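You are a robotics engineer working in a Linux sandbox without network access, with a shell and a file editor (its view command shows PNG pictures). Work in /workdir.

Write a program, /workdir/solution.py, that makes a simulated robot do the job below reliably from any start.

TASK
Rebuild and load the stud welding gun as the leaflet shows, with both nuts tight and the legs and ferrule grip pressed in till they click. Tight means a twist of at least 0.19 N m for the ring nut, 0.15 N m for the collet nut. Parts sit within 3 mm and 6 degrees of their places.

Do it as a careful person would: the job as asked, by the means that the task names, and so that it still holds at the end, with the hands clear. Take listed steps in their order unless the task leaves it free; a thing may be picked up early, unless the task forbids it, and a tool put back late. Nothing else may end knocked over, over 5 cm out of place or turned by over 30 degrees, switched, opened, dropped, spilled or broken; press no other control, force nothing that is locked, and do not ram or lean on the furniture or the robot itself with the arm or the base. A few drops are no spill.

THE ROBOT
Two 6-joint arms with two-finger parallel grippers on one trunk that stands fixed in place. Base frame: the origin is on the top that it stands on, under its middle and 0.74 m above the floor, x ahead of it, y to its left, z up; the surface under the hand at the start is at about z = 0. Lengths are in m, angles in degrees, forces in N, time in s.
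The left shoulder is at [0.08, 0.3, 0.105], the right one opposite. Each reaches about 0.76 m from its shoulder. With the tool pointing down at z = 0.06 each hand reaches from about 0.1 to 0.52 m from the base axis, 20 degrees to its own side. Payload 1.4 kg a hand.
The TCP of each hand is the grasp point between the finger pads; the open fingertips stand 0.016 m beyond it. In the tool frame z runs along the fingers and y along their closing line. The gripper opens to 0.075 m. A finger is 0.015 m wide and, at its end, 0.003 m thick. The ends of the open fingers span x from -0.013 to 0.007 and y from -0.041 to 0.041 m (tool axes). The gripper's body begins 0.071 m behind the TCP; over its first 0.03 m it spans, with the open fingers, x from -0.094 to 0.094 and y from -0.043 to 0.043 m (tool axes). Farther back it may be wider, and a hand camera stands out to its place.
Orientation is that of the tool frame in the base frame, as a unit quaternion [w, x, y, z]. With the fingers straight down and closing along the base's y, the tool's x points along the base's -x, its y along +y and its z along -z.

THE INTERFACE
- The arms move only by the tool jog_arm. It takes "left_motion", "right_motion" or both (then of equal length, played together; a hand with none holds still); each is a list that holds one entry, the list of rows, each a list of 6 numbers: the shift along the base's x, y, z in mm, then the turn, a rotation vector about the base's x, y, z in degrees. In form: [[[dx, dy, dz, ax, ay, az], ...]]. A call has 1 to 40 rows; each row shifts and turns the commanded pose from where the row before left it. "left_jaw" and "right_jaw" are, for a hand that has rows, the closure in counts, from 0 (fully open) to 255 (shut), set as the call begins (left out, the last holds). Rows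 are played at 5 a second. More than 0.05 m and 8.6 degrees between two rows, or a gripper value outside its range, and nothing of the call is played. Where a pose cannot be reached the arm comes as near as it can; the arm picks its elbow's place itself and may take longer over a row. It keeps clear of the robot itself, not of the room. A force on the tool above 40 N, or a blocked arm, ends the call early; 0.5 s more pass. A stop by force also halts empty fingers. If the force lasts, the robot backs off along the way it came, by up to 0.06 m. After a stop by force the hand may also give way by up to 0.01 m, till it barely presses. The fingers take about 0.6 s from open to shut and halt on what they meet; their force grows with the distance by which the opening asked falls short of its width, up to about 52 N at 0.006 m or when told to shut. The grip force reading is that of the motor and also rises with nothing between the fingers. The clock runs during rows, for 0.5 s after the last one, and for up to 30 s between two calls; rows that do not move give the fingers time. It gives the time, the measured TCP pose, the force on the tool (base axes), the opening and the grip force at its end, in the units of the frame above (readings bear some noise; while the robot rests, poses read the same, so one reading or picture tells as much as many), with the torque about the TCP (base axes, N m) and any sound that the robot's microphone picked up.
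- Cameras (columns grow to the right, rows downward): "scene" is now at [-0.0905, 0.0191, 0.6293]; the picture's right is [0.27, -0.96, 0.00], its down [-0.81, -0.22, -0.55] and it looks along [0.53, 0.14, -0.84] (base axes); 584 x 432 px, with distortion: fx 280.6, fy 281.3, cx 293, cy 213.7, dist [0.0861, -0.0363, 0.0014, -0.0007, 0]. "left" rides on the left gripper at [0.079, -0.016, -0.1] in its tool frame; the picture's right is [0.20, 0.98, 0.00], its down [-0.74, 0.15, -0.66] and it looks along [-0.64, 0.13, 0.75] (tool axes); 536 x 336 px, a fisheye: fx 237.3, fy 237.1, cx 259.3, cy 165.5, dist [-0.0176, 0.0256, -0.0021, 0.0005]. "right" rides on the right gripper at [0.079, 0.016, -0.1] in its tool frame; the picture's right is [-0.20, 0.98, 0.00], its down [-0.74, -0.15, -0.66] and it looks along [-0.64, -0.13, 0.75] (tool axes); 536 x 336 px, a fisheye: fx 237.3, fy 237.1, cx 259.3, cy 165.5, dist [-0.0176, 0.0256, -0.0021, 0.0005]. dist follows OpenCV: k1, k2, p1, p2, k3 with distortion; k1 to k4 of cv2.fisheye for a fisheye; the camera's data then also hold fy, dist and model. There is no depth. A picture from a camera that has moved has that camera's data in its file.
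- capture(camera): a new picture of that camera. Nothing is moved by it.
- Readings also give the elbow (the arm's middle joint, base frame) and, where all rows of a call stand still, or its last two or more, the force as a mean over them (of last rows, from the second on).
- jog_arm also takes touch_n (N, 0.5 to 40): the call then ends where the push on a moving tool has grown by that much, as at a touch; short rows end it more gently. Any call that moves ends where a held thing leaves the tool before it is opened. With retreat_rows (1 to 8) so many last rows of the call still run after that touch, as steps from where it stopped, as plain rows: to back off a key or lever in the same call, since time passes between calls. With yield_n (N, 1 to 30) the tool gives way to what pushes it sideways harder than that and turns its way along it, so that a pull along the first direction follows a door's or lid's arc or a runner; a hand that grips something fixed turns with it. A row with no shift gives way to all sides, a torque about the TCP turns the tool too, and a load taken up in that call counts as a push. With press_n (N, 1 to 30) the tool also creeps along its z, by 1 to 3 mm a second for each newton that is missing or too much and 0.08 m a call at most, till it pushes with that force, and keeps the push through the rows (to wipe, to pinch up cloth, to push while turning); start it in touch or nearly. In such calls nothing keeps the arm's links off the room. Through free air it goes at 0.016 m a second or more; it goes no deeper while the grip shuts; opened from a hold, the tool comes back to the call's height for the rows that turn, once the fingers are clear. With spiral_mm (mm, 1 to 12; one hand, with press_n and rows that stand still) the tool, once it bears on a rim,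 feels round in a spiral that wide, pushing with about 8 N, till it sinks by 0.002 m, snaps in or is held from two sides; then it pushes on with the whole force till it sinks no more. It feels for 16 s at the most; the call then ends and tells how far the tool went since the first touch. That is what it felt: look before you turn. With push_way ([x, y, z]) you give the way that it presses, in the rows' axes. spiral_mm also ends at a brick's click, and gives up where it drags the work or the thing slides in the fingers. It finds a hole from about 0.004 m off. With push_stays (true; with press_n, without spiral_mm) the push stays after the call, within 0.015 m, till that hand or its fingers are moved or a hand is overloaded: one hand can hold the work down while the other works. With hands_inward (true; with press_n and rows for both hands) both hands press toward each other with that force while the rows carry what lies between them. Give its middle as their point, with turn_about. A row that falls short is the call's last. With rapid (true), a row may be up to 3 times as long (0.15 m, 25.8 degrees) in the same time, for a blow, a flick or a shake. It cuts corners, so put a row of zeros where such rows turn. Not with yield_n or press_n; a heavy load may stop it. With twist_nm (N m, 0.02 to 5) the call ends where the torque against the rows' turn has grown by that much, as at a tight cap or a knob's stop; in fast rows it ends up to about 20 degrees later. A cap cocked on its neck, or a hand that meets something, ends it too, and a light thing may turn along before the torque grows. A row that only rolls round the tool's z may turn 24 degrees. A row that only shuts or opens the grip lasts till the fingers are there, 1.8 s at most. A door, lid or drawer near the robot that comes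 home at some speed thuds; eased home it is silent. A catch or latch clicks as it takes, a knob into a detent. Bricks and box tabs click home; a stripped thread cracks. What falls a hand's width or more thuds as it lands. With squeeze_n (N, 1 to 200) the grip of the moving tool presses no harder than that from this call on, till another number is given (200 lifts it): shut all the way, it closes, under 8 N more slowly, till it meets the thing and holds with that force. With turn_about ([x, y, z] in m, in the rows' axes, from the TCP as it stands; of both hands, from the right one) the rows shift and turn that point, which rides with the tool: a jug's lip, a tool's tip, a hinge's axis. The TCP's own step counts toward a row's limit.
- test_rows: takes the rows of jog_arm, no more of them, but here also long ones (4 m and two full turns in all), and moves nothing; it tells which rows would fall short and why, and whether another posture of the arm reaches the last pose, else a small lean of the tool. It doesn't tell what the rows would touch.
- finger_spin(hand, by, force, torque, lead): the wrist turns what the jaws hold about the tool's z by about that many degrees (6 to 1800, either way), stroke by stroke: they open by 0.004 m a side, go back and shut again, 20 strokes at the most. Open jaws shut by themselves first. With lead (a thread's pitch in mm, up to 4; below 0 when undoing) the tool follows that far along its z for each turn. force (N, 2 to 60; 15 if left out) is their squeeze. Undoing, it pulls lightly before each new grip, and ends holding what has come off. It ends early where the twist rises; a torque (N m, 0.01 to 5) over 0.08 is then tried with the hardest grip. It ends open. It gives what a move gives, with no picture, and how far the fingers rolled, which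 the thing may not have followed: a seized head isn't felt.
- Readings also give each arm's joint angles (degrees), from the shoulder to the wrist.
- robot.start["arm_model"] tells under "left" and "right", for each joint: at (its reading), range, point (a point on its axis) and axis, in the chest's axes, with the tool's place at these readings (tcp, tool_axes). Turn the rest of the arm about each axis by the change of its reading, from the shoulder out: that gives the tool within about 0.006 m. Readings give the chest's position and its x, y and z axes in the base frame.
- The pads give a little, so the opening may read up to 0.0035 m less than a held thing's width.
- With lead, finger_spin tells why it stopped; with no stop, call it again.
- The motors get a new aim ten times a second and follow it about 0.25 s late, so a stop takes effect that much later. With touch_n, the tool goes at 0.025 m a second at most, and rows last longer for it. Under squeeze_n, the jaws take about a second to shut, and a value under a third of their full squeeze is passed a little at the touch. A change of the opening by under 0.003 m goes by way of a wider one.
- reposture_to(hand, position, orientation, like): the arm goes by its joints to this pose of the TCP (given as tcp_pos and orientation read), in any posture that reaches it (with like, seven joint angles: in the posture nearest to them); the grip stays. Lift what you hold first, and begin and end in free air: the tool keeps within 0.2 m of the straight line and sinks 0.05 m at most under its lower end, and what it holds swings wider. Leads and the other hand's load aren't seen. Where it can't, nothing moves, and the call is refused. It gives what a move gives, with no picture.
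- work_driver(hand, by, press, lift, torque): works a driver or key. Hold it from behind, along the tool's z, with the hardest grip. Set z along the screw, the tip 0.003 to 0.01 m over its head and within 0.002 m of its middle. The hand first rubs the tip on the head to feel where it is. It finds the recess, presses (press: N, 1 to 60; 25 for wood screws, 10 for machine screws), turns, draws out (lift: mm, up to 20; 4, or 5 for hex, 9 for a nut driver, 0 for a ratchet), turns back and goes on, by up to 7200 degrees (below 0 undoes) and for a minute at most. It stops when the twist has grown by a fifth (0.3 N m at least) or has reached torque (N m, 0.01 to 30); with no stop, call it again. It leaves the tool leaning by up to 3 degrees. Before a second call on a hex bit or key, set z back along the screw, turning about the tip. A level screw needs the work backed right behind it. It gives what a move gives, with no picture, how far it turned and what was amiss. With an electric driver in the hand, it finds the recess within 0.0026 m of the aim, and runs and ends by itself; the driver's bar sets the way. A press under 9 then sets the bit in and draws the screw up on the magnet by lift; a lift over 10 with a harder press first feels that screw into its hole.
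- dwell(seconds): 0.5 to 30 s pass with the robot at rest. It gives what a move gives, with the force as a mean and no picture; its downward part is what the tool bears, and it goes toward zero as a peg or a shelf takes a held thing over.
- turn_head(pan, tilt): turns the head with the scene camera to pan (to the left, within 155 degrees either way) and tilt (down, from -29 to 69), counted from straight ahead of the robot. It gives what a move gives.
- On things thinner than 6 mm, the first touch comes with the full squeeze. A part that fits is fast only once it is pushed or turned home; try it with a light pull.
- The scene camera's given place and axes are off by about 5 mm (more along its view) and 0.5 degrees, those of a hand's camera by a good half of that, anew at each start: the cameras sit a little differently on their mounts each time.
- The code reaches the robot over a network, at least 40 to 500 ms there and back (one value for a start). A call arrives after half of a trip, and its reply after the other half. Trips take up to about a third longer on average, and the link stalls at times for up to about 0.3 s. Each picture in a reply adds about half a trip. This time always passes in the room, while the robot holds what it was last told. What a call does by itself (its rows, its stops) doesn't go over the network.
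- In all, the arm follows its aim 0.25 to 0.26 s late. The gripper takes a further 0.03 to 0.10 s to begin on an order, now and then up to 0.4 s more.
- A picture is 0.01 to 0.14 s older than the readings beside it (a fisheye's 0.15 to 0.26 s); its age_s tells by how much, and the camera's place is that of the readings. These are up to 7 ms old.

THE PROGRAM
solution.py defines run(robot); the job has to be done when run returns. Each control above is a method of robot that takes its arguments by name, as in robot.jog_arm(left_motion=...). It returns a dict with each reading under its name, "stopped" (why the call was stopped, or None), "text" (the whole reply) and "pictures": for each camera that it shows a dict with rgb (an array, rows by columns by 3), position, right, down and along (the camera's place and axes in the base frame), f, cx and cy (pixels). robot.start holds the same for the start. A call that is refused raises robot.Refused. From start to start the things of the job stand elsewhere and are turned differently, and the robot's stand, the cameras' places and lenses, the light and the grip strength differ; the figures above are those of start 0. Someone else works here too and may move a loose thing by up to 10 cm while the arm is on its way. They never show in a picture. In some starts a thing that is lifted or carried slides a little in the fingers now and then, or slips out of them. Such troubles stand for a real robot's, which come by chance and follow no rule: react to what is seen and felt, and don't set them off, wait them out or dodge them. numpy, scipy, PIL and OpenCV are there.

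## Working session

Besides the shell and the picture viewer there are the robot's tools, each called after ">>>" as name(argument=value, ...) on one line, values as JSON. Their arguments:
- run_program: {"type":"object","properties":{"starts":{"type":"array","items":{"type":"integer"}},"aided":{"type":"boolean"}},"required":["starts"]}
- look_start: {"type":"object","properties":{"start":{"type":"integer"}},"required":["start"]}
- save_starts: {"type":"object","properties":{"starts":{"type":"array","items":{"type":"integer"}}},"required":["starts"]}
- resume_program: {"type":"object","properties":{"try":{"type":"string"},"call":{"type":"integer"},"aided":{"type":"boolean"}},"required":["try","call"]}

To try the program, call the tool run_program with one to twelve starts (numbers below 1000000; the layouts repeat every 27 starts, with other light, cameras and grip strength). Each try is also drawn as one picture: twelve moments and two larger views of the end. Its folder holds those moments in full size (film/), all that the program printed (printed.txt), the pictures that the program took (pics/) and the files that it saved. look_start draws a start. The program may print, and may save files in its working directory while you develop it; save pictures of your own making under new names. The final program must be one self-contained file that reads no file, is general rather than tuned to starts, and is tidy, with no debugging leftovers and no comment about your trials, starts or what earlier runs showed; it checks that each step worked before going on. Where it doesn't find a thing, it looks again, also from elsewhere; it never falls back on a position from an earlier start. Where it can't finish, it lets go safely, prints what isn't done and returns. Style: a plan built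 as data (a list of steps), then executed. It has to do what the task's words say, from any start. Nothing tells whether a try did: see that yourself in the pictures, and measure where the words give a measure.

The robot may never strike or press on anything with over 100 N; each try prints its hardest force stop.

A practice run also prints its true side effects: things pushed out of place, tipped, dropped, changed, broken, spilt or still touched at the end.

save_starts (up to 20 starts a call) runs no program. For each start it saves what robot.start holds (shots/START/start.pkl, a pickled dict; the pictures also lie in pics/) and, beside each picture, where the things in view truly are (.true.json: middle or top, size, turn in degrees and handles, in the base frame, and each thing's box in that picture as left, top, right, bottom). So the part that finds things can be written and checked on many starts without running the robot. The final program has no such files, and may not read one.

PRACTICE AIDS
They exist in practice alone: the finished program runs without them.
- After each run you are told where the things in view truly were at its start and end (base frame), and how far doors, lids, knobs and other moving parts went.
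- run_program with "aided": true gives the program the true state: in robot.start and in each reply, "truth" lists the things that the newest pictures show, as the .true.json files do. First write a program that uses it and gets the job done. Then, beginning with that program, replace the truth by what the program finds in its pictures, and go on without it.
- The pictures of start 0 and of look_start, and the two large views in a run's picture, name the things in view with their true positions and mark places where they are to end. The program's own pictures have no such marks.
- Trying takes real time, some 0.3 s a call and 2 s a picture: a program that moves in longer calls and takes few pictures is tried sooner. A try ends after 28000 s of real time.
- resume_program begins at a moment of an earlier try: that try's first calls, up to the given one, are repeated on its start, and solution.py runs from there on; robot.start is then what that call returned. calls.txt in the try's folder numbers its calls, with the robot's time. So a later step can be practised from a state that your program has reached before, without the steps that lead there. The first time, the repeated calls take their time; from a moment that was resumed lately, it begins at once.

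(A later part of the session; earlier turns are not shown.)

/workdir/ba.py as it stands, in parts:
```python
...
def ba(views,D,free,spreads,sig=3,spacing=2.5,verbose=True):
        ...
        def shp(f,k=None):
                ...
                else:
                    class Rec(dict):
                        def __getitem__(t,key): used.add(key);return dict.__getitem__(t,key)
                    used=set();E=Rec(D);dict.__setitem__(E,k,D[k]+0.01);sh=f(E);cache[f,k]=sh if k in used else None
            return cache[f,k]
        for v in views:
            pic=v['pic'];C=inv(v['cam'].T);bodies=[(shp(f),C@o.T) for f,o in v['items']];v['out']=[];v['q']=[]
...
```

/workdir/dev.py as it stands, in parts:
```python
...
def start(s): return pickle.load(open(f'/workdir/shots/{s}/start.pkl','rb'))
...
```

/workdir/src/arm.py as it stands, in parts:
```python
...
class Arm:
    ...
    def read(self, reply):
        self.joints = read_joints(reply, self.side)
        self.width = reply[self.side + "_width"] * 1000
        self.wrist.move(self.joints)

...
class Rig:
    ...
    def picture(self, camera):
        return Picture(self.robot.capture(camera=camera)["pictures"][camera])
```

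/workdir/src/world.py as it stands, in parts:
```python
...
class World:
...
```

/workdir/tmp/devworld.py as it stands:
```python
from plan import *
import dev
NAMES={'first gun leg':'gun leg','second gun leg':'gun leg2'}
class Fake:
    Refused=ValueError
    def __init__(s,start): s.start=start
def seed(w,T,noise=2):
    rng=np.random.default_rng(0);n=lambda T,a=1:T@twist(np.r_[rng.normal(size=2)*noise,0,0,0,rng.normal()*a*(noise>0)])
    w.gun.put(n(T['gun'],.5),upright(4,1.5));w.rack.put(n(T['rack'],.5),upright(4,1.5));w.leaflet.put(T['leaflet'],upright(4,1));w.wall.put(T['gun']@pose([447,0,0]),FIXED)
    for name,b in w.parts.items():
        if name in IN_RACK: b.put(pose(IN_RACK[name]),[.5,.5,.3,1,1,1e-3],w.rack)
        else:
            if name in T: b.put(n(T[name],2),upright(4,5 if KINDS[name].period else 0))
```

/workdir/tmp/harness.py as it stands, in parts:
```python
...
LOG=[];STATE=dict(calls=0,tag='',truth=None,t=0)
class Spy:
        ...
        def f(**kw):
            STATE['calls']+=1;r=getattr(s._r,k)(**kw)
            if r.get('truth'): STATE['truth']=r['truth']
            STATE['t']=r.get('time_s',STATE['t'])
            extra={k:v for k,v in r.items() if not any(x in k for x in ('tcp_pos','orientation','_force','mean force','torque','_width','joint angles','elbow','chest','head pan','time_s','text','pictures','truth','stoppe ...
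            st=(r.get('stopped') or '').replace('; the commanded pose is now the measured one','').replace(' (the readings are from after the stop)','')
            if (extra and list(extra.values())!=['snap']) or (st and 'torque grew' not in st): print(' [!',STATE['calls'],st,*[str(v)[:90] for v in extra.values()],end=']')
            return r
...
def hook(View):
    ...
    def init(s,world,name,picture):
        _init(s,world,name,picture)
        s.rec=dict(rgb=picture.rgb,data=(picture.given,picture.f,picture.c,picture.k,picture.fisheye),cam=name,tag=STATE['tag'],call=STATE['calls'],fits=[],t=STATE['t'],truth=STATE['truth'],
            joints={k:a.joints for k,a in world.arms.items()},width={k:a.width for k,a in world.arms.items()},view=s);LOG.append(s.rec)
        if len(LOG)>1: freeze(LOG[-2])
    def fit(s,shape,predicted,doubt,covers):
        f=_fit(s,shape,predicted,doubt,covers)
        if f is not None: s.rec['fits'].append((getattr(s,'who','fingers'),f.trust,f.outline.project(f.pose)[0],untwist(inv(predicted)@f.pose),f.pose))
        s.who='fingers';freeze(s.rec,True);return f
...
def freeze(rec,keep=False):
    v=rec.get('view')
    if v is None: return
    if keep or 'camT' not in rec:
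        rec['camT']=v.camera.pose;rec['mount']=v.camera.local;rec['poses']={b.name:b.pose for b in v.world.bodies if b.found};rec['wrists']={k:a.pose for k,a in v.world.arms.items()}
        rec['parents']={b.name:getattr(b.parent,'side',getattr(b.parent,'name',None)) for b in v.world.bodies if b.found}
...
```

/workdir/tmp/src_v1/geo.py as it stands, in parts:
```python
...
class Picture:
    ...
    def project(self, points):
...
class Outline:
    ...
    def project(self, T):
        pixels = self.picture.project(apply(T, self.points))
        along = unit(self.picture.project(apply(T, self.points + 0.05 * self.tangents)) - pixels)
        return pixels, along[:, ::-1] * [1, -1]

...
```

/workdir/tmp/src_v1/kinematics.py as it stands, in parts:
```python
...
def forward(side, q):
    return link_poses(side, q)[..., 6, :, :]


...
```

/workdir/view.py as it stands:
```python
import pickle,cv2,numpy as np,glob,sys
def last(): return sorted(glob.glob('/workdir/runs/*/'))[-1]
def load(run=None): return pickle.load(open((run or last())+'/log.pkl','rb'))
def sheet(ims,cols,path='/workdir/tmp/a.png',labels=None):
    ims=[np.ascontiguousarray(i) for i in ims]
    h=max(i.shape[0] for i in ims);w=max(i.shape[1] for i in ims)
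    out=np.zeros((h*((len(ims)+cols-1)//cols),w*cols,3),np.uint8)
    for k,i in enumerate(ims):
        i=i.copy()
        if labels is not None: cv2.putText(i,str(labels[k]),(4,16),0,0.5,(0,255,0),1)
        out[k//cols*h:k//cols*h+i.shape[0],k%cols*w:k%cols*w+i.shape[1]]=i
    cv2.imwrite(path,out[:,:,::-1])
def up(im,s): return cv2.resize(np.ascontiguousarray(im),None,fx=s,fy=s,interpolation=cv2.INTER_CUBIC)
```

>>> run_program(starts=[1,6,16,25,3,21,9,20], aided=true)

```text
start 1: the program ran to its end; ended at 1112 s after 567 calls; force stops 0; side effects: none; picture: runs/029_start1/film.png
truly, at the start (base frame, m): plunge spring middle [0.352, 0.196, 0.011], turned -159.0 degrees; gun piston middle [0.43, 0.287, 0.029], turned -28.0 degrees; dust bellows middle [0.241, 0.336, 0.011], turned 68.0 degrees; stud collet middle [0.418, 0.124, 0.019], turned 62.0 degrees; long weld stud middle [0.38, -0.245, 0.029], turned -90.0 degrees; foot plate middle [0.155, -0.067, 0.006], turned -107.0 degrees; ceramic ferrule middle [0.522, -0.233, 0.008], turned 116.0 degrees; ring nut middle [0.158, 0.154, 0.008], turned 108.0 degrees; collet nut middle [0.224, 0.183, 0.008], turned -36.0 degrees; gun leg middle [0.38, -0.295, 0.063], turned -90.0 degrees; gun leg middle [0.38, -0.345, 0.063], turned -90.0 degrees; ferrule grip middle [0.293, -0.1, 0.01], turned -161.0 degrees; leaflet middle [0.606, 0.314, 0.133], turned -76.0 degrees
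truly, at the end (base frame, m): gun piston middle [0.33, 0.0, 0.141], turned -90.0 degrees; dust bellows middle [0.33, 0.0, 0.142], turned -54.0 degrees; stud collet middle [0.33, -0.001, 0.173], turned 49.0 degrees; long weld stud middle [0.33, 0.0, 0.198], turned -2.0 degrees; foot plate middle [0.33, 0.0, 0.2], turned -90.0 degrees; ceramic ferrule middle [0.33, 0.0, 0.214], turned 158.0 degrees; ring nut middle [0.33, 0.0, 0.123], turned 63.0 degrees; collet nut middle [0.33, 0.0, 0.166], turned -57.0 degrees; gun leg middle [0.33, 0.046, 0.149], turned -49.0 degrees; gun leg middle [0.33, -0.046, 0.149], turned -10.0 degrees; ferrule grip middle [0.33, 0.0, 0.205], turned 150.0 degrees

plunge spring t0 c0 125:121.2 d=114.5 (329,1 z90-112 t0 y163)
gun piston t42 c27 125:121.9 d=111.3 seat [-0.6 -0.5 -1.2 -0.6  0.7] (330,0 z112-170 t0 y-90)
ring nut t79 c53 170:165.3 159:154.3 125:122.5 d=118.9 seat [-0.1 -0.2 -0.8 -0.4  0.1] (330,0 z120-136 t0 y63)
ring nut t129 c85While tightening the ring nut: the right arm was stopped.
 left sl5 66..-126 turned 1079 True 0.44 seat [ 0.1  0.6 -1.1 -0.1  0.9] (330,0 z115-131 t0 y64)
dust bellows t288 c149 SLID [-2.1  0.2 -0.2  0.   0.1 -0. ] 170:162.7 159:153.0 d=130.8 seat [-1.3 -0.3 -0.8 -0.2  0.9] (329,0 z131-152 t0 y-51)
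stud collet t334 c177 170:166.3 d=153.3 seat [-0.1  0.1 -1.   1.5  0.4] (330,0 z154-192 t0 y50)
collet nut t373 c203 [! 217  row 6 (row 6: the arm would meet the other arm; short by 0.006 m and 0.0 degrees)]While fitting the collet nut: the right arm was stopped.
While fitting the collet nut: the left arm was stopped.
While fitting the collet nut: the right arm was stopped.
While fitting the collet nut: the left arm was stopped.
While fitting the collet nut: the left arm was stopped.
 SLID [-5.3 -0.1  1.  -0.1  0.2  0. ] 192:186.0 179:172.2 170:164.2 d=160.9 seat [ 0.3 -0.4 -0.9  0.3  0.7] (330,0 z161-177 t0 y-57)
collet nut t509 c263While tightening the collet nut: the right arm was stopped.
While tightening the collet nut: the right arm was stopped.
 left sl25 18..-114 turned 29 True 0.52 seat [-0.3  0.6 -0.5  1.1  0.9] (330,0 z158-174 t0 y-60)
long weld stud t743 c365 192:191.8/180.5 d=172.6 seat [-0.2 -0.3 -0.2 -0.5 -1. ] (330,-1 z173-223 t0 y-2)
first gun leg t812 c404While fitting the first gun leg: the left arm was stopped.
 114:112.5 d=91.4 click=90.0 seat [ 0.3 -0.3  0.2 -0.  -0.1] (330,46 z90-208 t0 y-49) (380,-345 z4-122 t0 y-90)
second gun leg t875 c438 114:114.7/102.2 d=90.0 click=90.0 seat [-0.1 -0.1  1.6 -0.2  0.1] (330,46 z90-208 t0 y-49) (330,-46 z90-208 t0 y-10)
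foot plate t949 c476 223:217.1 208:205.9 d=193.7 seat [ 0.1 -0.1  0.1  0.2  0. ] (330,0 z195-206 t0 y-90)
ferrule grip t1005 c507 223:218.3 213:209.3 205:199.9 d=195.8 click=194.2 seat [ 0.2 -0.1  0.4 -0.6  0.7] (329,0 z195-215 t1 y150)
ceramic ferrule t1059 c539 SLID [ 2.4 -0.  -2.7 -0.1  1.8  0. ] 223:220.2 214.5:213.6 d=206.6 seat [ 0.6  1.2  1.5 -0.5  0.2] (330,0 z206-222 t0 y158)real 945 s cpu 48 s

start 6: the program did not end by itself; ended at 344 s after 216 calls; force stops 0; side effects: sg nut is still touched; picture: runs/029_start6/film.png
truly, at the start (base frame, m): plunge spring middle [0.35, 0.269, 0.011], turned 132.0 degrees; gun piston middle [0.306, 0.285, 0.029], turned -148.0 degrees; dust bellows middle [0.191, 0.169, 0.011], turned -109.0 degrees; stud collet middle [0.248, -0.117, 0.019], turned -8.0 degrees; long weld stud middle [0.38, -0.145, 0.029], turned -90.0 degrees; foot plate middle [0.476, -0.176, 0.006], turned -127.0 degrees; ceramic ferrule middle [0.331, -0.252, 0.008], turned 65.0 degrees; ring nut middle [0.171, 0.037, 0.008], turned 31.0 degrees; collet nut middle [0.254, 0.239, 0.008], turned 78.0 degrees; gun leg middle [0.38, -0.195, 0.063], turned -90.0 degrees; gun leg middle [0.38, -0.245, 0.063], turned -90.0 degrees; ferrule grip middle [0.257, -0.071, 0.01], turned -126.0 degrees; leaflet middle [0.61, 0.311, 0.133], turned -98.0 degrees
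truly, at the end (base frame, m): gun piston middle [0.33, 0.1, 0.141], turned 180.0 degrees; dust bellows middle [0.33, 0.1, 0.142], turned -48.0 degrees; stud collet middle [0.33, 0.1, 0.173], turned 39.0 degrees; long weld stud middle [0.38, -0.145, 0.029], turned -90.0 degrees; foot plate middle [0.476, -0.176, 0.006], turned -127.0 degrees; ceramic ferrule middle [0.331, -0.252, 0.008], turned 65.0 degrees; ring nut middle [0.33, 0.1, 0.123], turned 53.0 degrees; collet nut middle [0.33, 0.098, 0.19], turned 92.0 degrees; gun leg middle [0.38, -0.195, 0.063], turned -90.0 degrees; gun leg middle [0.38, -0.245, 0.063], turned -90.0 degrees; ferrule grip middle [0.257, -0.071, 0.01], turned -126.0 degrees; leaflet middle [0.61, 0.311, 0.133], turned -98.0 degrees

plunge spring t0 c0 125:120.9 d=114.7 (332,101 z90-112 t0 y125)
gun piston t34 c24 125:121.5 d=110.9 seat [ 0.8 -0.4 -1.3 -0.2 -0.9] (330,100 z112-170 t0 y179)
ring nut t62 c49 170:166.7 159:154.8 125:118.3 d=118.4 seat [ 0.1 -0.6 -1.5 -0.1 -0.1] (330,100 z120-136 t0 y53)
ring nut t105 c83 left sl5 78..-144 turned 1083 True 0.67 seat [ 0.  -0.1 -0.6  0.1  0.6] (330,100 z115-131 t0 y53)
dust bellows t231 c133 170:167.0 159:154.5 d=131.0 seat [-1.1 -0.2 -0.8 -0.1  0.1] (329,101 z131-152 t0 y-49)
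stud collet t273 c164 170:166.9 d=153.4 seat [ 0.1  0.4 -0.6  1.6  0.8] (330,100 z154-192 t0 y39)
collet nut t312 c193 SLID [-0.3  0.  -2.3 -0.  -1.4  0. ] 192:187.8 179:179.0

start 16: the program did not end by itself; ended at 1119 s after 573 calls; force stops 0; side effects: none; picture: runs/029_start16/film.png
truly, at the start (base frame, m): plunge spring middle [0.228, 0.234, 0.011], turned 93.0 degrees; gun piston middle [0.068, -0.144, 0.029], turned -18.0 degrees; dust bellows middle [0.365, -0.066, 0.011], turned 15.0 degrees; stud collet middle [0.343, -0.248, 0.019], turned -88.0 degrees; long weld stud middle [0.33, -0.395, 0.029], turned -90.0 degrees; foot plate middle [0.06, -0.472, 0.006], turned 49.0 degrees; ceramic ferrule middle [0.124, -0.224, 0.008], turned 75.0 degrees; ring nut middle [0.292, -0.008, 0.008], turned -87.0 degrees; collet nut middle [0.156, -0.146, 0.008], turned 90.0 degrees; gun leg middle [0.33, -0.445, 0.063], turned -90.0 degrees; gun leg middle [0.33, -0.495, 0.063], turned -90.0 degrees; ferrule grip middle [0.392, -0.553, 0.01], turned -39.0 degrees; leaflet middle [0.518, 0.097, 0.133], turned -91.0 degrees
truly, at the end (base frame, m): gun piston middle [0.28, -0.15, 0.141], turned -2.0 degrees; dust bellows middle [0.28, -0.15, 0.142], turned 51.0 degrees; stud collet middle [0.279, -0.15, 0.173], turned -123.0 degrees; long weld stud middle [0.279, -0.149, 0.198], turned 13.0 degrees; foot plate middle [0.28, -0.15, 0.2], turned -90.0 degrees; ceramic ferrule middle [0.124, -0.224, 0.008], turned 75.0 degrees; ring nut middle [0.28, -0.15, 0.123], turned -68.0 degrees; collet nut middle [0.28, -0.15, 0.166], turned 28.0 degrees; gun leg middle [0.28, -0.104, 0.149], turned -31.0 degrees; gun leg middle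 [0.28, -0.196, 0.149], turned 9.0 degrees; ferrule grip middle [0.392, -0.553, 0.01], turned -39.0 degrees; leaflet middle [0.518, 0.097, 0.133], turned -91.0 degrees
ge spring has moved.
While fitting the plunge spring: the plunge spring is not between the fingers.
While fitting the plunge spring: the plunge spring is not where it was.
 LOCATE [228. 259.   0.] [0.229, 0.228, 0.011] [0.0, 0.022] 0 SLID [-2.3 -0.4  8.4 -0.2  4.1 -0. ] SLID [-3.2 -0.   1.9  0.2  6.4  0. ] SLID [-9.2 -0.2  9.6  0.2  3.2 -0. ] SLID [ 0.3 -0.1 -0.4 -0.1 -6.  -0. ] [! 82  row 23 (row 23: the arm can't take that pose from this posture; short by 0.018 m and 4.0 d]While fitting the plunge spring: the left arm was stopped.
While fitting the plunge spring: the left arm was stopped.
 125:121.0 d=114.4 (281,-151 z90-112 t0 y14)
gun piston t260 c121 125:121.0 d=111.2 seat [-0.4 -0.5 -0.7 -0.3  0.4] (280,-150 z112-170 t0 y0)
ring nut t291 c146 170:164.8 159:153.9 125:120.2 d=118.5 seat [ 0.1  0.3 -1.   0.4  0.3] (280,-150 z120-136 t0 y-68)
ring nut t338 c180 right sl0 150..-90 turned 1086 True 0.52 seat [-0.2  0.  -0.6 -0.2  0.1] (280,-150 z115-131 t0 y-68)
dust bellows t478 c234 170:167.4 159:155.4 d=130.6 seat [-1.2  1.  -0.6  0.9  0.7] (279,-150 z131-152 t0 y50)
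stud collet t523 c263 SLID [ 1.6 -0.   0.3  0.2  8.4  0. ] 170:169.6/156.9 d=154.2 seat [ 0.1  0.2 -0.5  0.1 -0.5] (280,-149 z154-192 t0 y-119)
collet nut t578 c299 192:187.5 179:174.3 170:165.8 d=160.4 seat [-1.  -0.2 -0.4 -0.2 -0.2] (279,-150 z161-177 t0 y30)
collet nut t625 c329 right sl25 102..-36 turned 1088 True 0.49 seat [-0.3 -0.3 -0.7 -0.2  0.6] (280,-150 z158-174 t0 y26)
long weld stud t773 c395 192:188.6 d=172.4 seat [ 0.2  0.6  0.3 -0.8  0.2] (279,-149 z173-223 t0 y13)
first gun leg t817 c421 114:108.6 d=90.5 click=90.5 seat [-0.1  0.5 -0.2  0.4 -0.1] (280,-104 z90-208 t0 y-31) (330,-495 z4-122 t0 y-90)
second gun leg t865 c448 [! 449  row 6 (row 6: the arm would meet the other arm; short by 0.008 m and 0.0 degrees)]While fitting the second gun leg: the left arm was stopped.
 114:110.7 d=90.2 click=90.2 seat [-0.   0.   3.9  0.1 -0. ]While fitting the second gun leg: the second gun leg is not in its seat.
 SLID [-0.7 -0.1 -3.3 -0.1  0.4 -0. ] d=89.8 [! 500  pop]While fitting the second gun leg: the second gun leg did not click.
 114:114.6/104.0 d=90.9 click=89.7 seat [-0.1 -0.8  0.1 -0.4 -0.1] (280,-104 z90-208 t0 y-31) (280,-196 z90-208 t0 y9)
foot plate t1019 c531 [! 541 stopped in row 9 (right hand): the held thing left the tool]While fitting the foot plate: the right arm was stopped.
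 LOCATE [  71. -473.   37.] [0.071, -0.47, 0.006] [0.0, 0.011] 0 223:218.9 208:205.1 d=194.1

start 25: the program ran to its end; ended at 160 s after 78 calls; force stops 0; side effects: none; picture: runs/029_start25/film.png
truly, at the start (base frame, m): plunge spring middle [0.178, 0.034, 0.011], turned -83.0 degrees; gun piston middle [0.331, 0.173, 0.029], turned 167.0 degrees; dust bellows middle [0.339, 0.432, 0.011], turned -79.0 degrees; stud collet middle [0.42, -0.212, 0.019], turned 170.0 degrees; long weld stud middle [0.33, -0.195, 0.029], turned -90.0 degrees; foot plate middle [0.185, -0.226, 0.006], turned -39.0 degrees; ceramic ferrule middle [0.004, -0.188, 0.008], turned -159.0 degrees; ring nut middle [0.393, 0.088, 0.008], turned 114.0 degrees; collet nut middle [0.279, 0.237, 0.008], turned 22.0 degrees; gun leg middle [0.33, -0.245, 0.063], turned -90.0 degrees; gun leg middle [0.33, -0.295, 0.063], turned -90.0 degrees; ferrule grip middle [0.403, -0.016, 0.01], turned 1.0 degrees; leaflet middle [0.483, 0.388, 0.133], turned -91.0 degrees
truly, at the end (base frame, m): gun piston middle [0.28, 0.05, 0.141], turned 180.0 degrees; dust bellows middle [0.339, 0.432, 0.011], turned -79.0 degrees; stud collet middle [0.42, -0.212, 0.019], turned 170.0 degrees; long weld stud middle [0.33, -0.195, 0.029], turned -90.0 degrees; foot plate middle [0.185, -0.226, 0.006], turned -39.0 degrees; ceramic ferrule middle [0.004, -0.188, 0.008], turned -159.0 degrees; ring nut middle [0.409, 0.037, 0.008], turned 110.0 degrees; collet nut middle [0.279, 0.237, 0.008], turned 22.0 degrees; gun leg middle [0.33, -0.245, 0.063], turned -90.0 degrees; gun leg middle [0.33, -0.295, 0.063], turned -90.0 degrees; ferrule grip middle [0.403, -0.016, 0.01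], turned 1.0 degrees; leaflet middle [0.483, 0.388, 0.133], turned -91.0 degrees

plunge spring t0 c0 125:119.8 d=112.9 (280,50 z90-112 t0 y-39)
gun piston t50 c27 125:120.5 d=110.0 seat [ 0.3 -0.3 -1.5 -0.  -0.5] (280,50 z112-170 t0 y180)
ring nut t89 c54While fitting the ring nut: the ring nut is not where it was.
 LOCATE [395.  84.   0.] [0.409, 0.037, 0.008] [0.0, 0.016] 0While fitting the ring nut: no arm can bring the ring nut to its place.
While fitting the ring nut: no arm can bring the ring nut to its place.
While fitting the ring nut: no arm can bring the ring nut to its place.
While fitting the ring nut: no arm can bring the ring nut to its place.
While fitting the ring nut: no arm can bring the ring nut to its place.
 (409,37 z0-16 t0 y110)real 117 s cpu 32 s

start 3: the program ran to its end; ended at 1276 s after 591 calls; force stops 0; side effects: none; picture: runs/029_start3/film.png
truly, at the start (base frame, m): plunge spring middle [0.463, 0.045, 0.011], turned 107.0 degrees; gun piston middle [0.593, 0.364, 0.029], turned -173.0 degrees; dust bellows middle [0.549, 0.317, 0.011], turned -129.0 degrees; stud collet middle [0.279, -0.129, 0.019], turned 175.0 degrees; long weld stud middle [0.237, -0.018, 0.029], turned -135.0 degrees; foot plate middle [0.209, 0.312, 0.006], turned -114.0 degrees; ceramic ferrule middle [0.27, -0.087, 0.008], turned 47.0 degrees; ring nut middle [0.361, 0.447, 0.008], turned -47.0 degrees; collet nut middle [0.513, 0.375, 0.008], turned 142.0 degrees; gun leg middle [0.202, -0.053, 0.063], turned -135.0 degrees; gun leg middle [0.166, -0.088, 0.063], turned -135.0 degrees; ferrule grip middle [0.37, 0.291, 0.01], turned -117.0 degrees; leaflet middle [0.766, 0.198, 0.133], turned -154.0 degrees
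truly, at the end (base frame, m): gun piston middle [0.375, 0.191, 0.141], turned 135.0 degrees; dust bellows middle [0.375, 0.191, 0.142], turned -114.0 degrees; stud collet middle [0.375, 0.191, 0.173], turned -101.0 degrees; long weld stud middle [0.375, 0.191, 0.198], turned -67.0 degrees; foot plate middle [0.374, 0.191, 0.2], turned -135.0 degrees; ceramic ferrule middle [0.375, 0.192, 0.214], turned 87.0 degrees; ring nut middle [0.375, 0.191, 0.123], turned -83.0 degrees; collet nut middle [0.375, 0.191, 0.166], turned 135.0 degrees; gun leg middle [0.407, 0.223, 0.149], turned -93.0 degrees; gun leg middle [0.342, 0.158, 0.149], turned 178.0 degrees; ferrule grip middle [0.374, 0.191, 0.205], turned -87.0 degrees; leaflet middle [0.766, 0.198, 0.133], turned -154.0 degrees
111.2 seat [ 0.1  0.4 -0.9  0.5  0. ] (375,191 z112-170 t0 y133)
ring nut t95 c58 170:165.7 159:154.3 125:120.9 d=119.3 seat [ 0.  -0.2 -0.7  0.6  0.2] (375,191 z120-136 t0 y-83)
ring nut t146 c88 left sl5 138..-60 turned 1080 True 0.58 seat [ 0.3 -0.1 -0.9 -0.3 -0.1] (375,191 z115-131 t0 y-83)
dust bellows t294 c144 170:167.4 159:156.5 d=131.4 seat [ 0.4 -1.1 -0.9 -0.3  0.2] (374,191 z131-152 t0 y-115)
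stud collet t343 c174 SLID [-3.9  0.2  0.9 -0.2 -1.6 -0. ] 170:166.8 d=154.2 seat [-0.3 -0.3 -0.2 -1.   0.2] (375,191 z154-192 t0 y-103)
collet nut t401 c205 192:188.3 179:175.9 170:167.1 d=161.2 seat [ 0.4  0.2 -0.3  1.3 -1.1] (375,191 z161-177 t0 y133)
collet nut t461 c237 left sl25 96..-36 turned 1083 True 0.44 seat [-0.1 -0.1 -0.6 -0.7  0.9] (375,191 z158-174 t0 y132)
long weld stud t636 c308 SLID [-1.3 -0.1  1.8 -0.3  3.9  0. ] 192:191.9/179.5 d=173.2 seat [ 0.8  0.2 -0.4 -0.5 -0.2] (376,191 z173-223 t0 y-67)
first gun leg t710 c348While fitting the first gun leg: the right arm was stopped.
While fitting the first gun leg: the right arm was stopped.
 114:115.4/103.1 d=91.6 click=90.4 seat [-0.  -0.2  0.2  0.   0.1] (407,223 z90-208 t0 y-93) (166,-88 z4-122 t0 y-135)
second gun leg t817 c395While fitting the second gun leg: the right arm was stopped.
While fitting the second gun leg: the right arm was stopped.
While fitting the second gun leg: the right arm was stopped.
While fitting the second gun leg: the right arm was stopped.
While fitting the second gun leg: the right arm was stopped.
 114:113.9 d=89.6 click=89.6 seat [ 0.1  0.1 -0.2 -0.4  0.2] (407,223 z90-208 t0 y-93) (342,158 z90-208 t0 y178)
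foot plate t987 c459While fitting the foot plate: the right arm was stopped.
 [! 465  row 26 (row 26: the arm would meet the robot's body; short by 0.013 m and 3.0 degrees)]While fitting the foot plate: the left arm was stopped.
 SLID [-3.   0.3  0.5 -0.3  0.4  0.4] [! 483 stopped in row 11 (left hand): the held thing left the tool]While fitting the foot plate: the left arm was stopped.
 LOCATE [317. 196. 226.] [0.252, 0.233, 0.006] [0.0, 0.011] 0 223:219.5 208:204.1 d=193.9 seat [-1.4 -0.1 -0.2  0.2 -0. ] (375,191 z195-206 t0 y-135)
ferrule grip t1131 c522 223:218.1 213:208.3 205:201.0 d=194.1 click=194.1 seat [-0.5 -0.5 -0.1 -0.3 -0.3] (374,191 z195-215 t0 y-87)
ceramic ferrule t1195 c554While fitting the ceramic ferrule: the right arm was stopped.
 223:216.2 214.5:208.7 d=206.7 seat [ 0.9  0.6 -0.1  0.9  1.9] (375,192 z206-222 t1 y87)real 992 s cpu 50 s

start 21: the program ran to its end; ended at 495 s after 244 calls; force stops 5, the hardest at 48 N; side effects: sg collet is still touched; picture: runs/029_start21/film.png
truly, at the start (base frame, m): plunge spring middle [0.231, -0.118, 0.011], turned -104.0 degrees; gun piston middle [0.139, 0.098, 0.029], turned 101.0 degrees; dust bellows middle [0.114, 0.169, 0.011], turned -106.0 degrees; stud collet middle [0.477, -0.272, 0.019], turned 139.0 degrees; long weld stud middle [0.442, -0.117, 0.029], turned -45.0 degrees; foot plate middle [0.304, -0.277, 0.006], turned 157.0 degrees; ceramic ferrule middle [0.341, 0.065, 0.008], turned -24.0 degrees; ring nut middle [0.208, 0.245, 0.008], turned 174.0 degrees; collet nut middle [0.076, 0.035, 0.008], turned 146.0 degrees; gun leg middle [0.477, -0.152, 0.063], turned -45.0 degrees; gun leg middle [0.513, -0.187, 0.063], turned -45.0 degrees; ferrule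 grip middle [0.207, -0.171, 0.01], turned 74.0 degrees; leaflet middle [0.265, 0.417, 0.133], turned -42.0 degrees
truly, at the end (base frame, m): gun piston middle [0.232, 0.022, 0.141], turned 45.0 degrees; dust bellows middle [0.232, 0.022, 0.142], turned -126.0 degrees; stud collet middle [0.229, 0.024, 0.173], turned -127.0 degrees; long weld stud middle [0.442, -0.117, 0.029], turned -45.0 degrees; foot plate middle [0.304, -0.277, 0.006], turned 157.0 degrees; ring nut middle [0.233, 0.021, 0.123], turned -168.0 degrees; collet nut middle [0.111, 0.126, 0.008], turned 120.0 degrees; gun leg middle [0.477, -0.147, 0.063], turned -44.0 degrees; gun leg middle [0.513, -0.187, 0.063], turned -45.0 degrees; ferrule grip middle [0.207, -0.171, 0.01], turned 74.0 degrees; leaflet middle [0.265, 0.417, 0.133], turned -42.0 degrees

plunge spring t0 c0 125:121.2 d=113.9 (233,22 z90-112 t0 y-114)
gun piston t36 c24 SLID [ 3.9  0.1 -1.8 -0.   3.4 -1.5] 125:120.8 d=110.5 seat [ 0.3  0.4 -1.1  0.7 -0.2] (233,21 z112-170 t0 y45)
ring nut t71 c52 170:162.5 159:156.8 125:151.6 SLID [-1.5 -0.  -5.2  0.   3.1  0. ]/125.3 SLID [ 1.2  0.1  6.5  0.1 20.4  0. ]/118.8 d=118.9 seat [ 0.4 -0.1 -1.   0.3  0.1] (233,21 z120-136 t0 y-168)
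ring nut t140 c99 left sl5 18..-198 turned 1082 True 0.49 seat [ 0.1 -0.2 -0.9 -0.5 -0.2] (233,21 z115-131 t0 y-168)
dust bellows t272 c151 170:165.4 159:153.4 d=130.5 seat [ 0.2 -1.5 -0.6 -0.4 -0.2] (232,22 z131-152 t0 y-134)
stud collet t308 c177 170:165.5 d=154.7 seat [ 0.4 -0.4 -0.7 -0.6 -0.9] (233,21 z154-192 t0 y-146)
collet nut t355 c205While fitting the collet nut: the collet nut is not where it was.
 LOCATE [74. 38.  0.] [0.111, 0.126, 0.008] [0.0, 0.016] 0 [! 215 stopped in row 22 (right hand): the force on the tool passed its limit at 44 N]While fitting the collet nut: the right arm was stopped.
 [! 222 stopped in row 27 (right hand): the force on the tool passed its limit at 46 N]While fitting the collet nut: the right arm was stopped.
 [! 229 stopped in row 25 (right hand): the force on the tool passed its limit at 48 N]While fitting the collet nut: the right arm was stopped.
 [! 236 stopped in row 26 (right hand): the force on the tool passed its limit at 44 N]While fitting the collet nut: the right arm was stopped.
 [! 243 stopped in row 25 (right hand): the force on the tool passed its limit at 48 N]While fitting the collet nut: the right arm was stopped.
 (111,126 z0-16 t0 y120)real 472 s cpu 33 s

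start 9: the program did not end by itself; ended at 734 s after 438 calls; force stops 0; side effects: sg foot is still touched; picture: runs/029_start9/film.png
truly, at the start (base frame, m): plunge spring middle [0.129, 0.128, 0.011], turned 76.0 degrees; gun piston middle [0.267, 0.245, 0.029], turned -37.0 degrees; dust bellows middle [0.229, 0.418, 0.011], turned 46.0 degrees; stud collet middle [0.442, 0.122, 0.019], turned -150.0 degrees; long weld stud middle [0.33, -0.095, 0.029], turned -90.0 degrees; foot plate middle [0.159, 0.001, 0.006], turned 26.0 degrees; ceramic ferrule middle [0.076, -0.127, 0.008], turned -75.0 degrees; ring nut middle [0.189, 0.295, 0.008], turned 90.0 degrees; collet nut middle [0.284, 0.361, 0.008], turned 6.0 degrees; gun leg middle [0.33, -0.145, 0.063], turned -90.0 degrees; gun leg middle [0.33, -0.195, 0.063], turned -90.0 degrees; ferrule grip middle [0.423, 0.05, 0.01], turned -131.0 degrees; leaflet middle [0.483, 0.527, 0.133], turned -92.0 degrees
truly, at the end (base frame, m): dust bellows middle [0.28, 0.15, 0.142], turned -61.0 degrees; stud collet middle [0.28, 0.151, 0.173], turned -160.0 degrees; long weld stud middle [0.28, 0.151, 0.198], turned -42.0 degrees; foot plate middle [0.191, -0.015, 0.038], turned 90.0 degrees; ceramic ferrule middle [0.076, -0.127, 0.008], turned -75.0 degrees; collet nut middle [0.28, 0.15, 0.166], turned -2.0 degrees; gun leg middle [0.28, 0.196, 0.149], turned -99.0 degrees; gun leg middle [0.28, 0.104, 0.149], turned -20.0 degrees; ferrule grip middle [0.423, 0.05, 0.01], turned -131.0 degrees

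plunge spring t0 c0 125:121.9 d=114.3 (281,149 z90-112 t0 y80)
gun piston t35 c25 SLID [ 3.8  0.  -0.7 -0.   4.3 -0.5] 125:124.9 d=110.8 seat [-0.3  0.1 -1.  -0.4  0.4] (280,150 z112-170 t0 y0)
ring nut t69 c55 170:165.4 159:154.5 125:121.2 d=118.7 seat [ 0.2  0.2 -0.9  0.   0.2] (280,150 z120-136 t0 y12)
ring nut t112 c87 left sl0 84..-156 turned 1090 True 0.49 seat [ 0.1 -0.2 -0.8  0.1 -0.2] (280,150 z115-131 t0 y12)
dust bellows t237 c139 170:167.4 159:155.0 d=131.2 seat [-1.5  0.  -0.6 -1.2  0.7] (280,151 z131-152 t0 y-60)
stud collet t282 c168 SLID [ 2.5 -0.  -0.5  0.6  6.3  0. ] 170:165.6 d=153.9 seat [-0.6 -0.2 -0.1 -0.2 -1.2] (280,151 z154-192 t0 y-163)
collet nut t316 c197 192:188.2 179:174.4 170:165.8 d=161.2 seat [-0.   0.3 -0.9 -1.   0.7] (280,150 z161-177 t0 y2)
collet nut t354 c225 left sl15 42..-102 turned 1098 False 0.07 left sl15 42..-102 turned 1104 True 0.48 seat [-0.8 -0.3  0.  -0.9  0.5] (280,150 z158-174 t0 y-4)
long weld stud t515 c303 192:188.4 d=172.5 seat [ 0.4  0.1 -0.6 -0.5  0.7] (280,151 z173-223 t0 y-42)
first gun leg t559 c331 114:114.7/107.8 d=90.1 click=90.1 seat [ 0.2  0.2 -0.4 -0.2 -0.1] (280,196 z90-208 t0 y-99) (330,-195 z4-122 t0 y-90)
second gun leg t618 c368While fitting the second gun leg: the left arm was stopped.
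 114:115.3/103.6 d=90.6 click=90.6 seat [-0.4 -0.3  1.1  0.1  0.3] (280,196 z90-208 t0 y-99) (280,104 z90-208 t0 y-20)
foot plate t682 c410

start 20: the program ran to its end; ended at 445 s after 225 calls; force stops 0; side effects: sg collet is still touched; picture: runs/029_start20/film.png
truly, at the start (base frame, m): plunge spring middle [0.452, 0.144, 0.011], turned 9.0 degrees; gun piston middle [0.151, 0.248, 0.029], turned 91.0 degrees; dust bellows middle [0.131, 0.432, 0.011], turned -179.0 degrees; stud collet middle [0.152, -0.125, 0.019], turned -96.0 degrees; long weld stud middle [0.38, -0.145, 0.029], turned -90.0 degrees; foot plate middle [0.31, -0.377, 0.006], turned 21.0 degrees; ceramic ferrule middle [0.421, -0.017, 0.008], turned 158.0 degrees; ring nut middle [0.232, 0.397, 0.008], turned -35.0 degrees; collet nut middle [0.34, 0.329, 0.008], turned 177.0 degrees; gun leg middle [0.38, -0.195, 0.063], turned -90.0 degrees; gun leg middle [0.38, -0.245, 0.063], turned -90.0 degrees; ferrule grip middle [0.185, -0.27, 0.01], turned -177.0 degrees; leaflet middle [0.505, 0.396, 0.133], turned -99.0 degrees
truly, at the end (base frame, m): gun piston middle [0.33, 0.1, 0.141], turned -180.0 degrees; dust bellows middle [0.329, 0.101, 0.142], turned 140.0 degrees; stud collet middle [0.335, 0.094, 0.217], turned -46.0 degrees; long weld stud middle [0.38, -0.145, 0.029], turned -90.0 degrees; foot plate middle [0.31, -0.377, 0.006], turned 21.0 degrees; ceramic ferrule middle [0.421, -0.017, 0.008], turned 158.0 degrees; ring nut middle [0.33, 0.1, 0.123], turned -147.0 degrees; collet nut middle [0.34, 0.329, 0.008], turned 177.0 degrees; gun leg middle [0.38, -0.195, 0.063], turned -90.0 degrees; gun leg middle [0.38, -0.245, 0.063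], turned -90.0 degrees; ferrule grip middle [0.185, -0.27, 0.01], turned -177.0 degrees; leaflet middle [0.505, 0.396, 0.133], turned -99.0 degrees

plunge spring t0 c0While fitting the plunge spring: the plunge spring is not where it was.
 LOCATE [454. 146.   0.] [0.452, 0.144, 0.011] [0.0, 0.022] 0 125:120.5 d=113.7 (329,99 z90-112 t0 y112)
gun piston t78 c36 125:120.6 d=111.6 seat [ 0.5  0.4 -0.6  0.2 -0.6] (330,100 z112-170 t0 y180)
ring nut t110 c61 170:166.3 159:155.7 125:122.2 d=119.0 seat [-0.3  0.3 -1.3 -0.1  0.2] (330,100 z120-136 t0 y-148)
ring nut t149 c92 left sl0 84..-156 turned 1074 True 0.95 seat [ 0.1 -0.2 -0.5  0.3 -0.4] (330,100 z115-131 t0 y-147)
dust bellows t260 c137 170:166.1 159:154.2 d=131.3 seat [ 1.5 -0.1 -0.8  0.4 -0.5] (329,101 z131-152 t0 y140)
stud collet t300 c167While fitting the stud collet: the stud collet is not where it was.
 LOCATE [ 151. -128.    0.] [0.152, -0.125, 0.019] [0.0, 0.038] 0 SLID [-3.8  0.1  2.9 -0.5 -1.4 -0. ] [! 190  row 32 (row 32: the arm would meet the other arm; short by 0.021 m and 2.0 degrees)]While fitting the stud collet: the right arm was stopped.
 [! 191  row 1 (row 1: the arm would meet the other arm; short by 0.01 m and 1.0 degrees)]While fitting the stud collet: the left arm was stopped.
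While fitting the stud collet: the left arm was stopped.
While fitting the stud collet: the left arm was stopped.
While fitting the stud collet: the left arm was stopped.
 (335,94 z198-236 t2 y-46)real 452 s cpu 42 s
```

```bash
cd /workdir && ./py - <<'E'
s=open('tmp/harness.py').read()
s=s.replace("s.rec=dict(rgb=picture.rgb,","s.rec=dict(jpg=cv2.imencode('.png',picture.rgb,[cv2.IMWRITE_PNG_COMPRESSION,1])[1],")
s=s.replace("        if len(LOG)>1: freeze(LOG[-2])","        if len(LOG)>1: freeze(LOG[-2])\n        if len(LOG)>8: LOG[-4].pop('view',None)")
s=s.replace("f.outline.project(f.pose)[0],","f.outline.project(f.pose)[0].astype(np.float32),")
open('tmp/harness.py','w').write(s)
s=open('view.py').read()
s=s.replace("def load(run=None): return pickle.load(open((run or last())+'/log.pkl','rb'))","""class Rec(dict):
    def __missing__(s,k):
        if k=='rgb': return cv2.imdecode(s['jpg'],1)
        raise KeyError(k)
def load(run=None): return [Rec(r) for r in pickle.load(open((run or last())+'/log.pkl','rb'))]""")
open('view.py','w').write(s)
E
cat > tmp/stops.py <<'E'
from dev import *
from devworld import *
for d in sorted(glob.glob('runs/%s*'%sys.argv[1])):
    try: M=pickle.load(open(d+'/moves.pkl','rb'));L=load(d)
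    except Exception as e: continue
    w=World(Fake(start(0)))
    for m in M:
        if m['free'] and not m['done']:
            e=m['path'][-1]-m['q1'];r=[r for r in L if r['call']<=m['call']][-1];side=m['side']
            off=r['wrists'][side][:3,3]-forward(side,r['joints'][side])[:3,3]
            print(d[5:],m['call'],side,m['tag'][:10],'q',m['q1'].round(),'miss',e.round(1),'n',len(m['path']),'bias',m['bias'].round(1),'tcp',forward(side,m['q1'])[:3,3].round())
E
./py tmp/stops.py 029; du -sh runs; free -m
```

```text
029_start1 87 right ring nut q [ 15. -61.  32. -21.  29.  20.] miss [-5.4  0.8 -0.1  1.4  3.8  4.3] n 7 bias [ 0.1  0.1 -0.2  0.1 -0.1 -0.1] tcp [ 159. -204.  225.]
029_start1 217 right collet nut q [ 71.  39. -19. -46.  -0.  -6.] miss [ 0.1 -2.  -0.3  2.6 -0.1 -0.3] n 8 bias [-0.1 -0.7  0.6 -0.6 -0.4  0. ] tcp [223. 173.  44.]
029_start1 221 left collet nut q [-14. -63.  30. -21. -31. -22.] miss [-4.4  0.1 -0.1 -0.2  3.3  2.7] n 8 bias [ 0.1 -0.4  0.6 -0.7  0.1  0.4] tcp [158. 204. 244.]
029_start1 228 right collet nut q [ 46.  22. -39.  -9.   4.   3.] miss [-0.2 -1.   5.2 -2.3 -0.   0.2] n 16 bias [ 0.  -0.4  0.9 -0.9 -0.4  0. ] tcp [331.  -3. 243.]
029_start1 234 left collet nut q [-14. -63.  30. -21. -30. -21.] miss [-5.5  0.4  0.1 -1.2  4.6  3.7] n 13 bias [-0.1 -0.4  0.5 -0.5  0.2  0.5] tcp [154. 204. 243.]
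029_start1 240 left collet nut q [-21. -64.  30. -22. -24. -17.] miss [ 1.4  0.6 -0.1  0.1 -1.4 -0.8] n 13 bias [-0.2 -0.6  0.7 -0.4  0.3  0.6] tcp [153. 203. 242.]
029_start1 333 right collet nut q [ 40.  24. -25. -11.  29.  65.] miss [-0.   0.3 -2.5  2.6  1.2  0.5] n 17 bias [-0.2 -0.   1.9 -1.7 -0.8  0.3] tcp [338.  -9. 170.]
029_start1 340 right collet nut q [ 41.   5.  -1. -39.  17.  19.] miss [ 0.6  0.4 -3.8  2.7  1.1  0. ] n 16 bias [-0.2 -0.   1.9 -1.7 -0.8  0.3] tcp [334. -16. 195.]
029_start1 345 right collet nut q [-17. -36.   9. -16.   0.   1.] miss [ 2.5  0.7 -4.2  3.7 -0.  -0.9] n 16 bias [-0.2 -0.   1.9 -1.7 -0.8  0.3] tcp [ 238. -357.  275.]
029_start1 406 left first gun  q [-17. -62.  30. -22. -28. -20.] miss [ 4.1  0.7 -0.7  1.4 -3.8 -2.5] n 6 bias [-0.1 -0.5  0.7 -1.   0.   0.4] tcp [159. 203. 239.]
029_start20 190 right stud colle q [102. -56.  23. -11. -39. -32.] miss [ 2.2  4.7  3.6 -3.3 -3.  -7. ] n 31 bias [-0.  -0.   0.2  0.1  0.5  0.3] tcp [ 123. -184.  254.]
029_start20 194 left stud colle q [ 13. -34.   1. -11.   2.   2.] miss [ 1.9 -0.6  4.4 -0.6 -2.4 -1.7] n 25 bias [-0.2 -0.1 -0.  -0.2  0.4  0.6] tcp [235. 347. 308.]
029_start20 196 right stud colle q [-12. -34.   6. -12.  -4.  -1.] miss [-3.  -0.9 -1.   0.3  3.9  1.2] n 20 bias [-0.  -0.   0.2  0.1  0.5  0.3] tcp [ 236. -348.  281.]
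029_start20 199 left stud colle q [-38.  10. -23. -11.   1.  -6.] miss [ 0.3 -0.1  3.7 -0.9 -0.   0.1] n 12 bias [-0.2 -0.1 -0.  -0.2  0.4  0.6] tcp [339.  90. 241.]
029_start20 203 left stud colle q [ 14. -34.   0. -11.   1.   1.] miss [ 1.5 -0.6  5.  -1.3 -1.  -1.5] n 12 bias [-0.2 -0.1 -0.  -0.2  0.4  0.6] tcp [233. 343. 310.]
029_start20 205 right stud colle q [-12. -34.   5. -12.  -4.  -2.] miss [-3.4 -1.2 -0.4  0.4  4.   1.7] n 15 bias [-0.   0.1 -0.1  0.1  0.7  0.2] tcp [ 238. -347.  283.]
029_start20 208 left stud colle q [-38.  10. -24. -10.   2.  -6.] miss [ 0.2 -0.2  4.5 -1.3 -0.5  0.1] n 12 bias [-0.2 -0.1 -0.  -0.2  0.4  0.6] tcp [340.  91. 243.]
029_start20 212 left stud colle q [ 13. -34.   1. -11.   2.   2.] miss [ 2.  -0.5  4.2 -1.1 -1.7 -1.6] n 12 bias [-0.2 -0.1 -0.  -0.2  0.4  0.6] tcp [233. 344. 306.]
029_start20 216 left stud colle q [-39.  10. -23. -11.   2.  -6.] miss [ 0.5  0.1  3.7 -0.7 -0.  -0. ] n 12 bias [-0.2 -0.1 -0.  -0.2  0.4  0.6] tcp [338.  89. 240.]
029_start20 220 left stud colle q [ 13. -35.   1. -11.   2.   2.] miss [ 2.3 -0.1  4.1 -1.  -1.8 -2.1] n 12 bias [-0.2 -0.1 -0.  -0.2  0.4  0.6] tcp [232. 342. 307.]
029_start20 224 left stud colle q [-39.  10. -23. -11.   2.  -5.] miss [ 0.5 -0.2  3.6 -0.5 -0.1 -0.1] n 12 bias [-0.2 -0.1 -0.  -0.2  0.4  0.6] tcp [339.  88. 239.]
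029_start21 215 right collet nut q [ 64.   9.  -2. -31. -16.  15.] miss [ 18.7  12.3   3.5 -13.1  19.2  -6.5] n 25 bias [-0.3  0.  -0.1 -0.2  0.4 -0.2] tcp [270.   9. 167.]
029_start21 220 right collet nut q [-20. -44.  13. -15.  11.  -2.] miss [  5.2   9.1  -7.8   3.4 -11.2   1.6] n 17 bias [-0.3  0.  -0.1 -0.2  0.4 -0.2] tcp [ 219. -323.  278.]
029_start21 222 right collet nut q [ 70.   5.  12. -31. -12.  -1.] miss [ 12.7  11.8  -2.4 -21.7  15.3   9.3] n 23 bias [-0.3  0.  -0.1 -0.2  0.4 -0.2] tcp [196. -20. 115.]
029_start21 227 right collet nut q [-13. -43.  11. -16.   6.  -0.] miss [-1.5  8.3 -6.1  4.4 -5.9  0.2] n 17 bias [-0.3  0.  -0.1 -0.2  0.4 -0.2] tcp [ 224. -321.  287.]
029_start21 229 right collet nut q [ 71.   4.  10. -31. -13.   1.] miss [ 12.4  12.4  -0.7 -20.9  16.    7.5] n 23 bias [-0.3  0.  -0.1 -0.2  0.4 -0.2] tcp [201. -11. 127.]
029_start21 234 right collet nut q [-19. -44.  10. -14.  12.   3.] miss [  3.8   8.5  -5.2   2.4 -12.3  -2.7] n 17 bias [-0.3  0.  -0.1 -0.2  0.4 -0.2] tcp [ 218. -319.  289.]
029_start21 236 right collet nut q [ 70.   3.  11. -33. -10.   1.] miss [ 13.2  13.3  -1.5 -19.8  13.4   7.2] n 23 bias [-0.3  0.  -0.1 -0.2  0.4 -0.2] tcp [199.  -9. 128.]
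029_start21 241 right collet nut q [-14. -42.   9. -14.   7.   0.] miss [-0.5  7.5 -4.3  2.1 -6.9 -0.5] n 17 bias [-0.3  0.  -0.1 -0.2  0.4 -0.2] tcp [ 220. -321.  289.]
029_start21 243 right collet nut q [ 71.   5.   9. -31. -15.   2.] miss [ 11.9  11.4   0.1 -21.6  18.    6.2] n 23 bias [-0.3  0.  -0.1 -0.2  0.4 -0.2] tcp [204. -12. 127.]
029_start3 350 right first gun  q [  7.  -1.  -0. -20.  56.  64.] miss [-0.3  1.2 -2.5  4.1  0.4  2.7] n 5 bias [-0.4 -0.2  0.3  0.2  0.7  1.1] tcp [ 357. -145.  239.]
029_start3 364 right first gun  q [ 77. -40.  28. -45. -20. -19.] miss [ 0.6  0.8  0.9  2.5 -0.2 -0.7] n 26 bias [-0.4 -0.2  0.3  0.2  0.7  1.1] tcp [161. -65. 251.]
029_start3 411 right second gun q [ 59.  34. -38. -35.  -5. -12.] miss [ 0.5 -0.6  2.1 -3.4 -0.3 -0.9] n 15 bias [-0.5 -0.6  0.1  0.7  0.8  1.5] tcp [339. 146. 184.]
029_start3 416 right second gun q [ 57.  35. -36. -37.   1.  -3.] miss [ 0.7 -2.   2.5 -3.4 -0.  -1.1] n 7 bias [-0.5 -0.6  0.1  0.7  0.8  1.5] tcp [344. 146. 174.]
029_start3 423 right second gun q [ 57.  33. -35. -37.   2.  -2.] miss [ 1.  -0.9  1.8 -3.1 -0.9 -1.3] n 24 bias [-0.8 -0.4  0.   0.5  1.   1.7] tcp [343. 143. 179.]
029_start3 430 right second gun q [ 56.  34. -36. -38.   2.  -2.] miss [ 1.6 -1.3  2.5 -3.  -1.5 -1.4] n 24 bias [-1.  -0.4 -0.   0.3  1.3  1.6] tcp [347. 144. 180.]
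029_start3 437 right second gun q [ 56.  34. -36. -37.   2.  -2.] miss [ 2.  -1.4  2.7 -3.3 -1.3 -1.5] n 24 bias [-1.2 -0.3 -0.1  0.3  1.5  1.8] tcp [351. 141. 180.]
029_start3 461 right foot plate q [ 24.  24. -26. -27.  54.  57.] miss [ 1.7  0.9 -1.8  3.6  0.1  0. ] n 12 bias [-0.7 -1.1  0.8 -0.7  0.8  1.4] tcp [424. -18. 229.]
029_start3 465 left foot plate q [-39. -32.  53. -18.  40.  99.] miss [-4.6 -0.5  4.7  1.6  3.7  5.9] n 27 bias [ 0.2  0.2 -0.5  0.4 -0.2 -0.4] tcp [202. 279.  65.]
029_start3 483 left foot plate q [-36. -12.   3. -12.  38.  66.] miss [  4.2  14.3 -15.4   1.1   1.5  -7.1] n 14 bias [-0.   0.2 -0.7  0.3 -0.4 -0. ] tcp [317. 204. 237.]
029_start3 572 right ceramic fe q [ 75. -37.  28. -40. -19. -19.] miss [ 2.8 -1.4  0.6 -1.6 -2.3 -0.9] n 39 bias [-0.7 -0.  -0.3  0.5  1.8  2.2] tcp [161. -74. 229.]
1.6G	runs
               total        used        free      shared  buff/cache   available
Mem:            3987         460        2943          13         815        3526
Swap:              0           0           0
```

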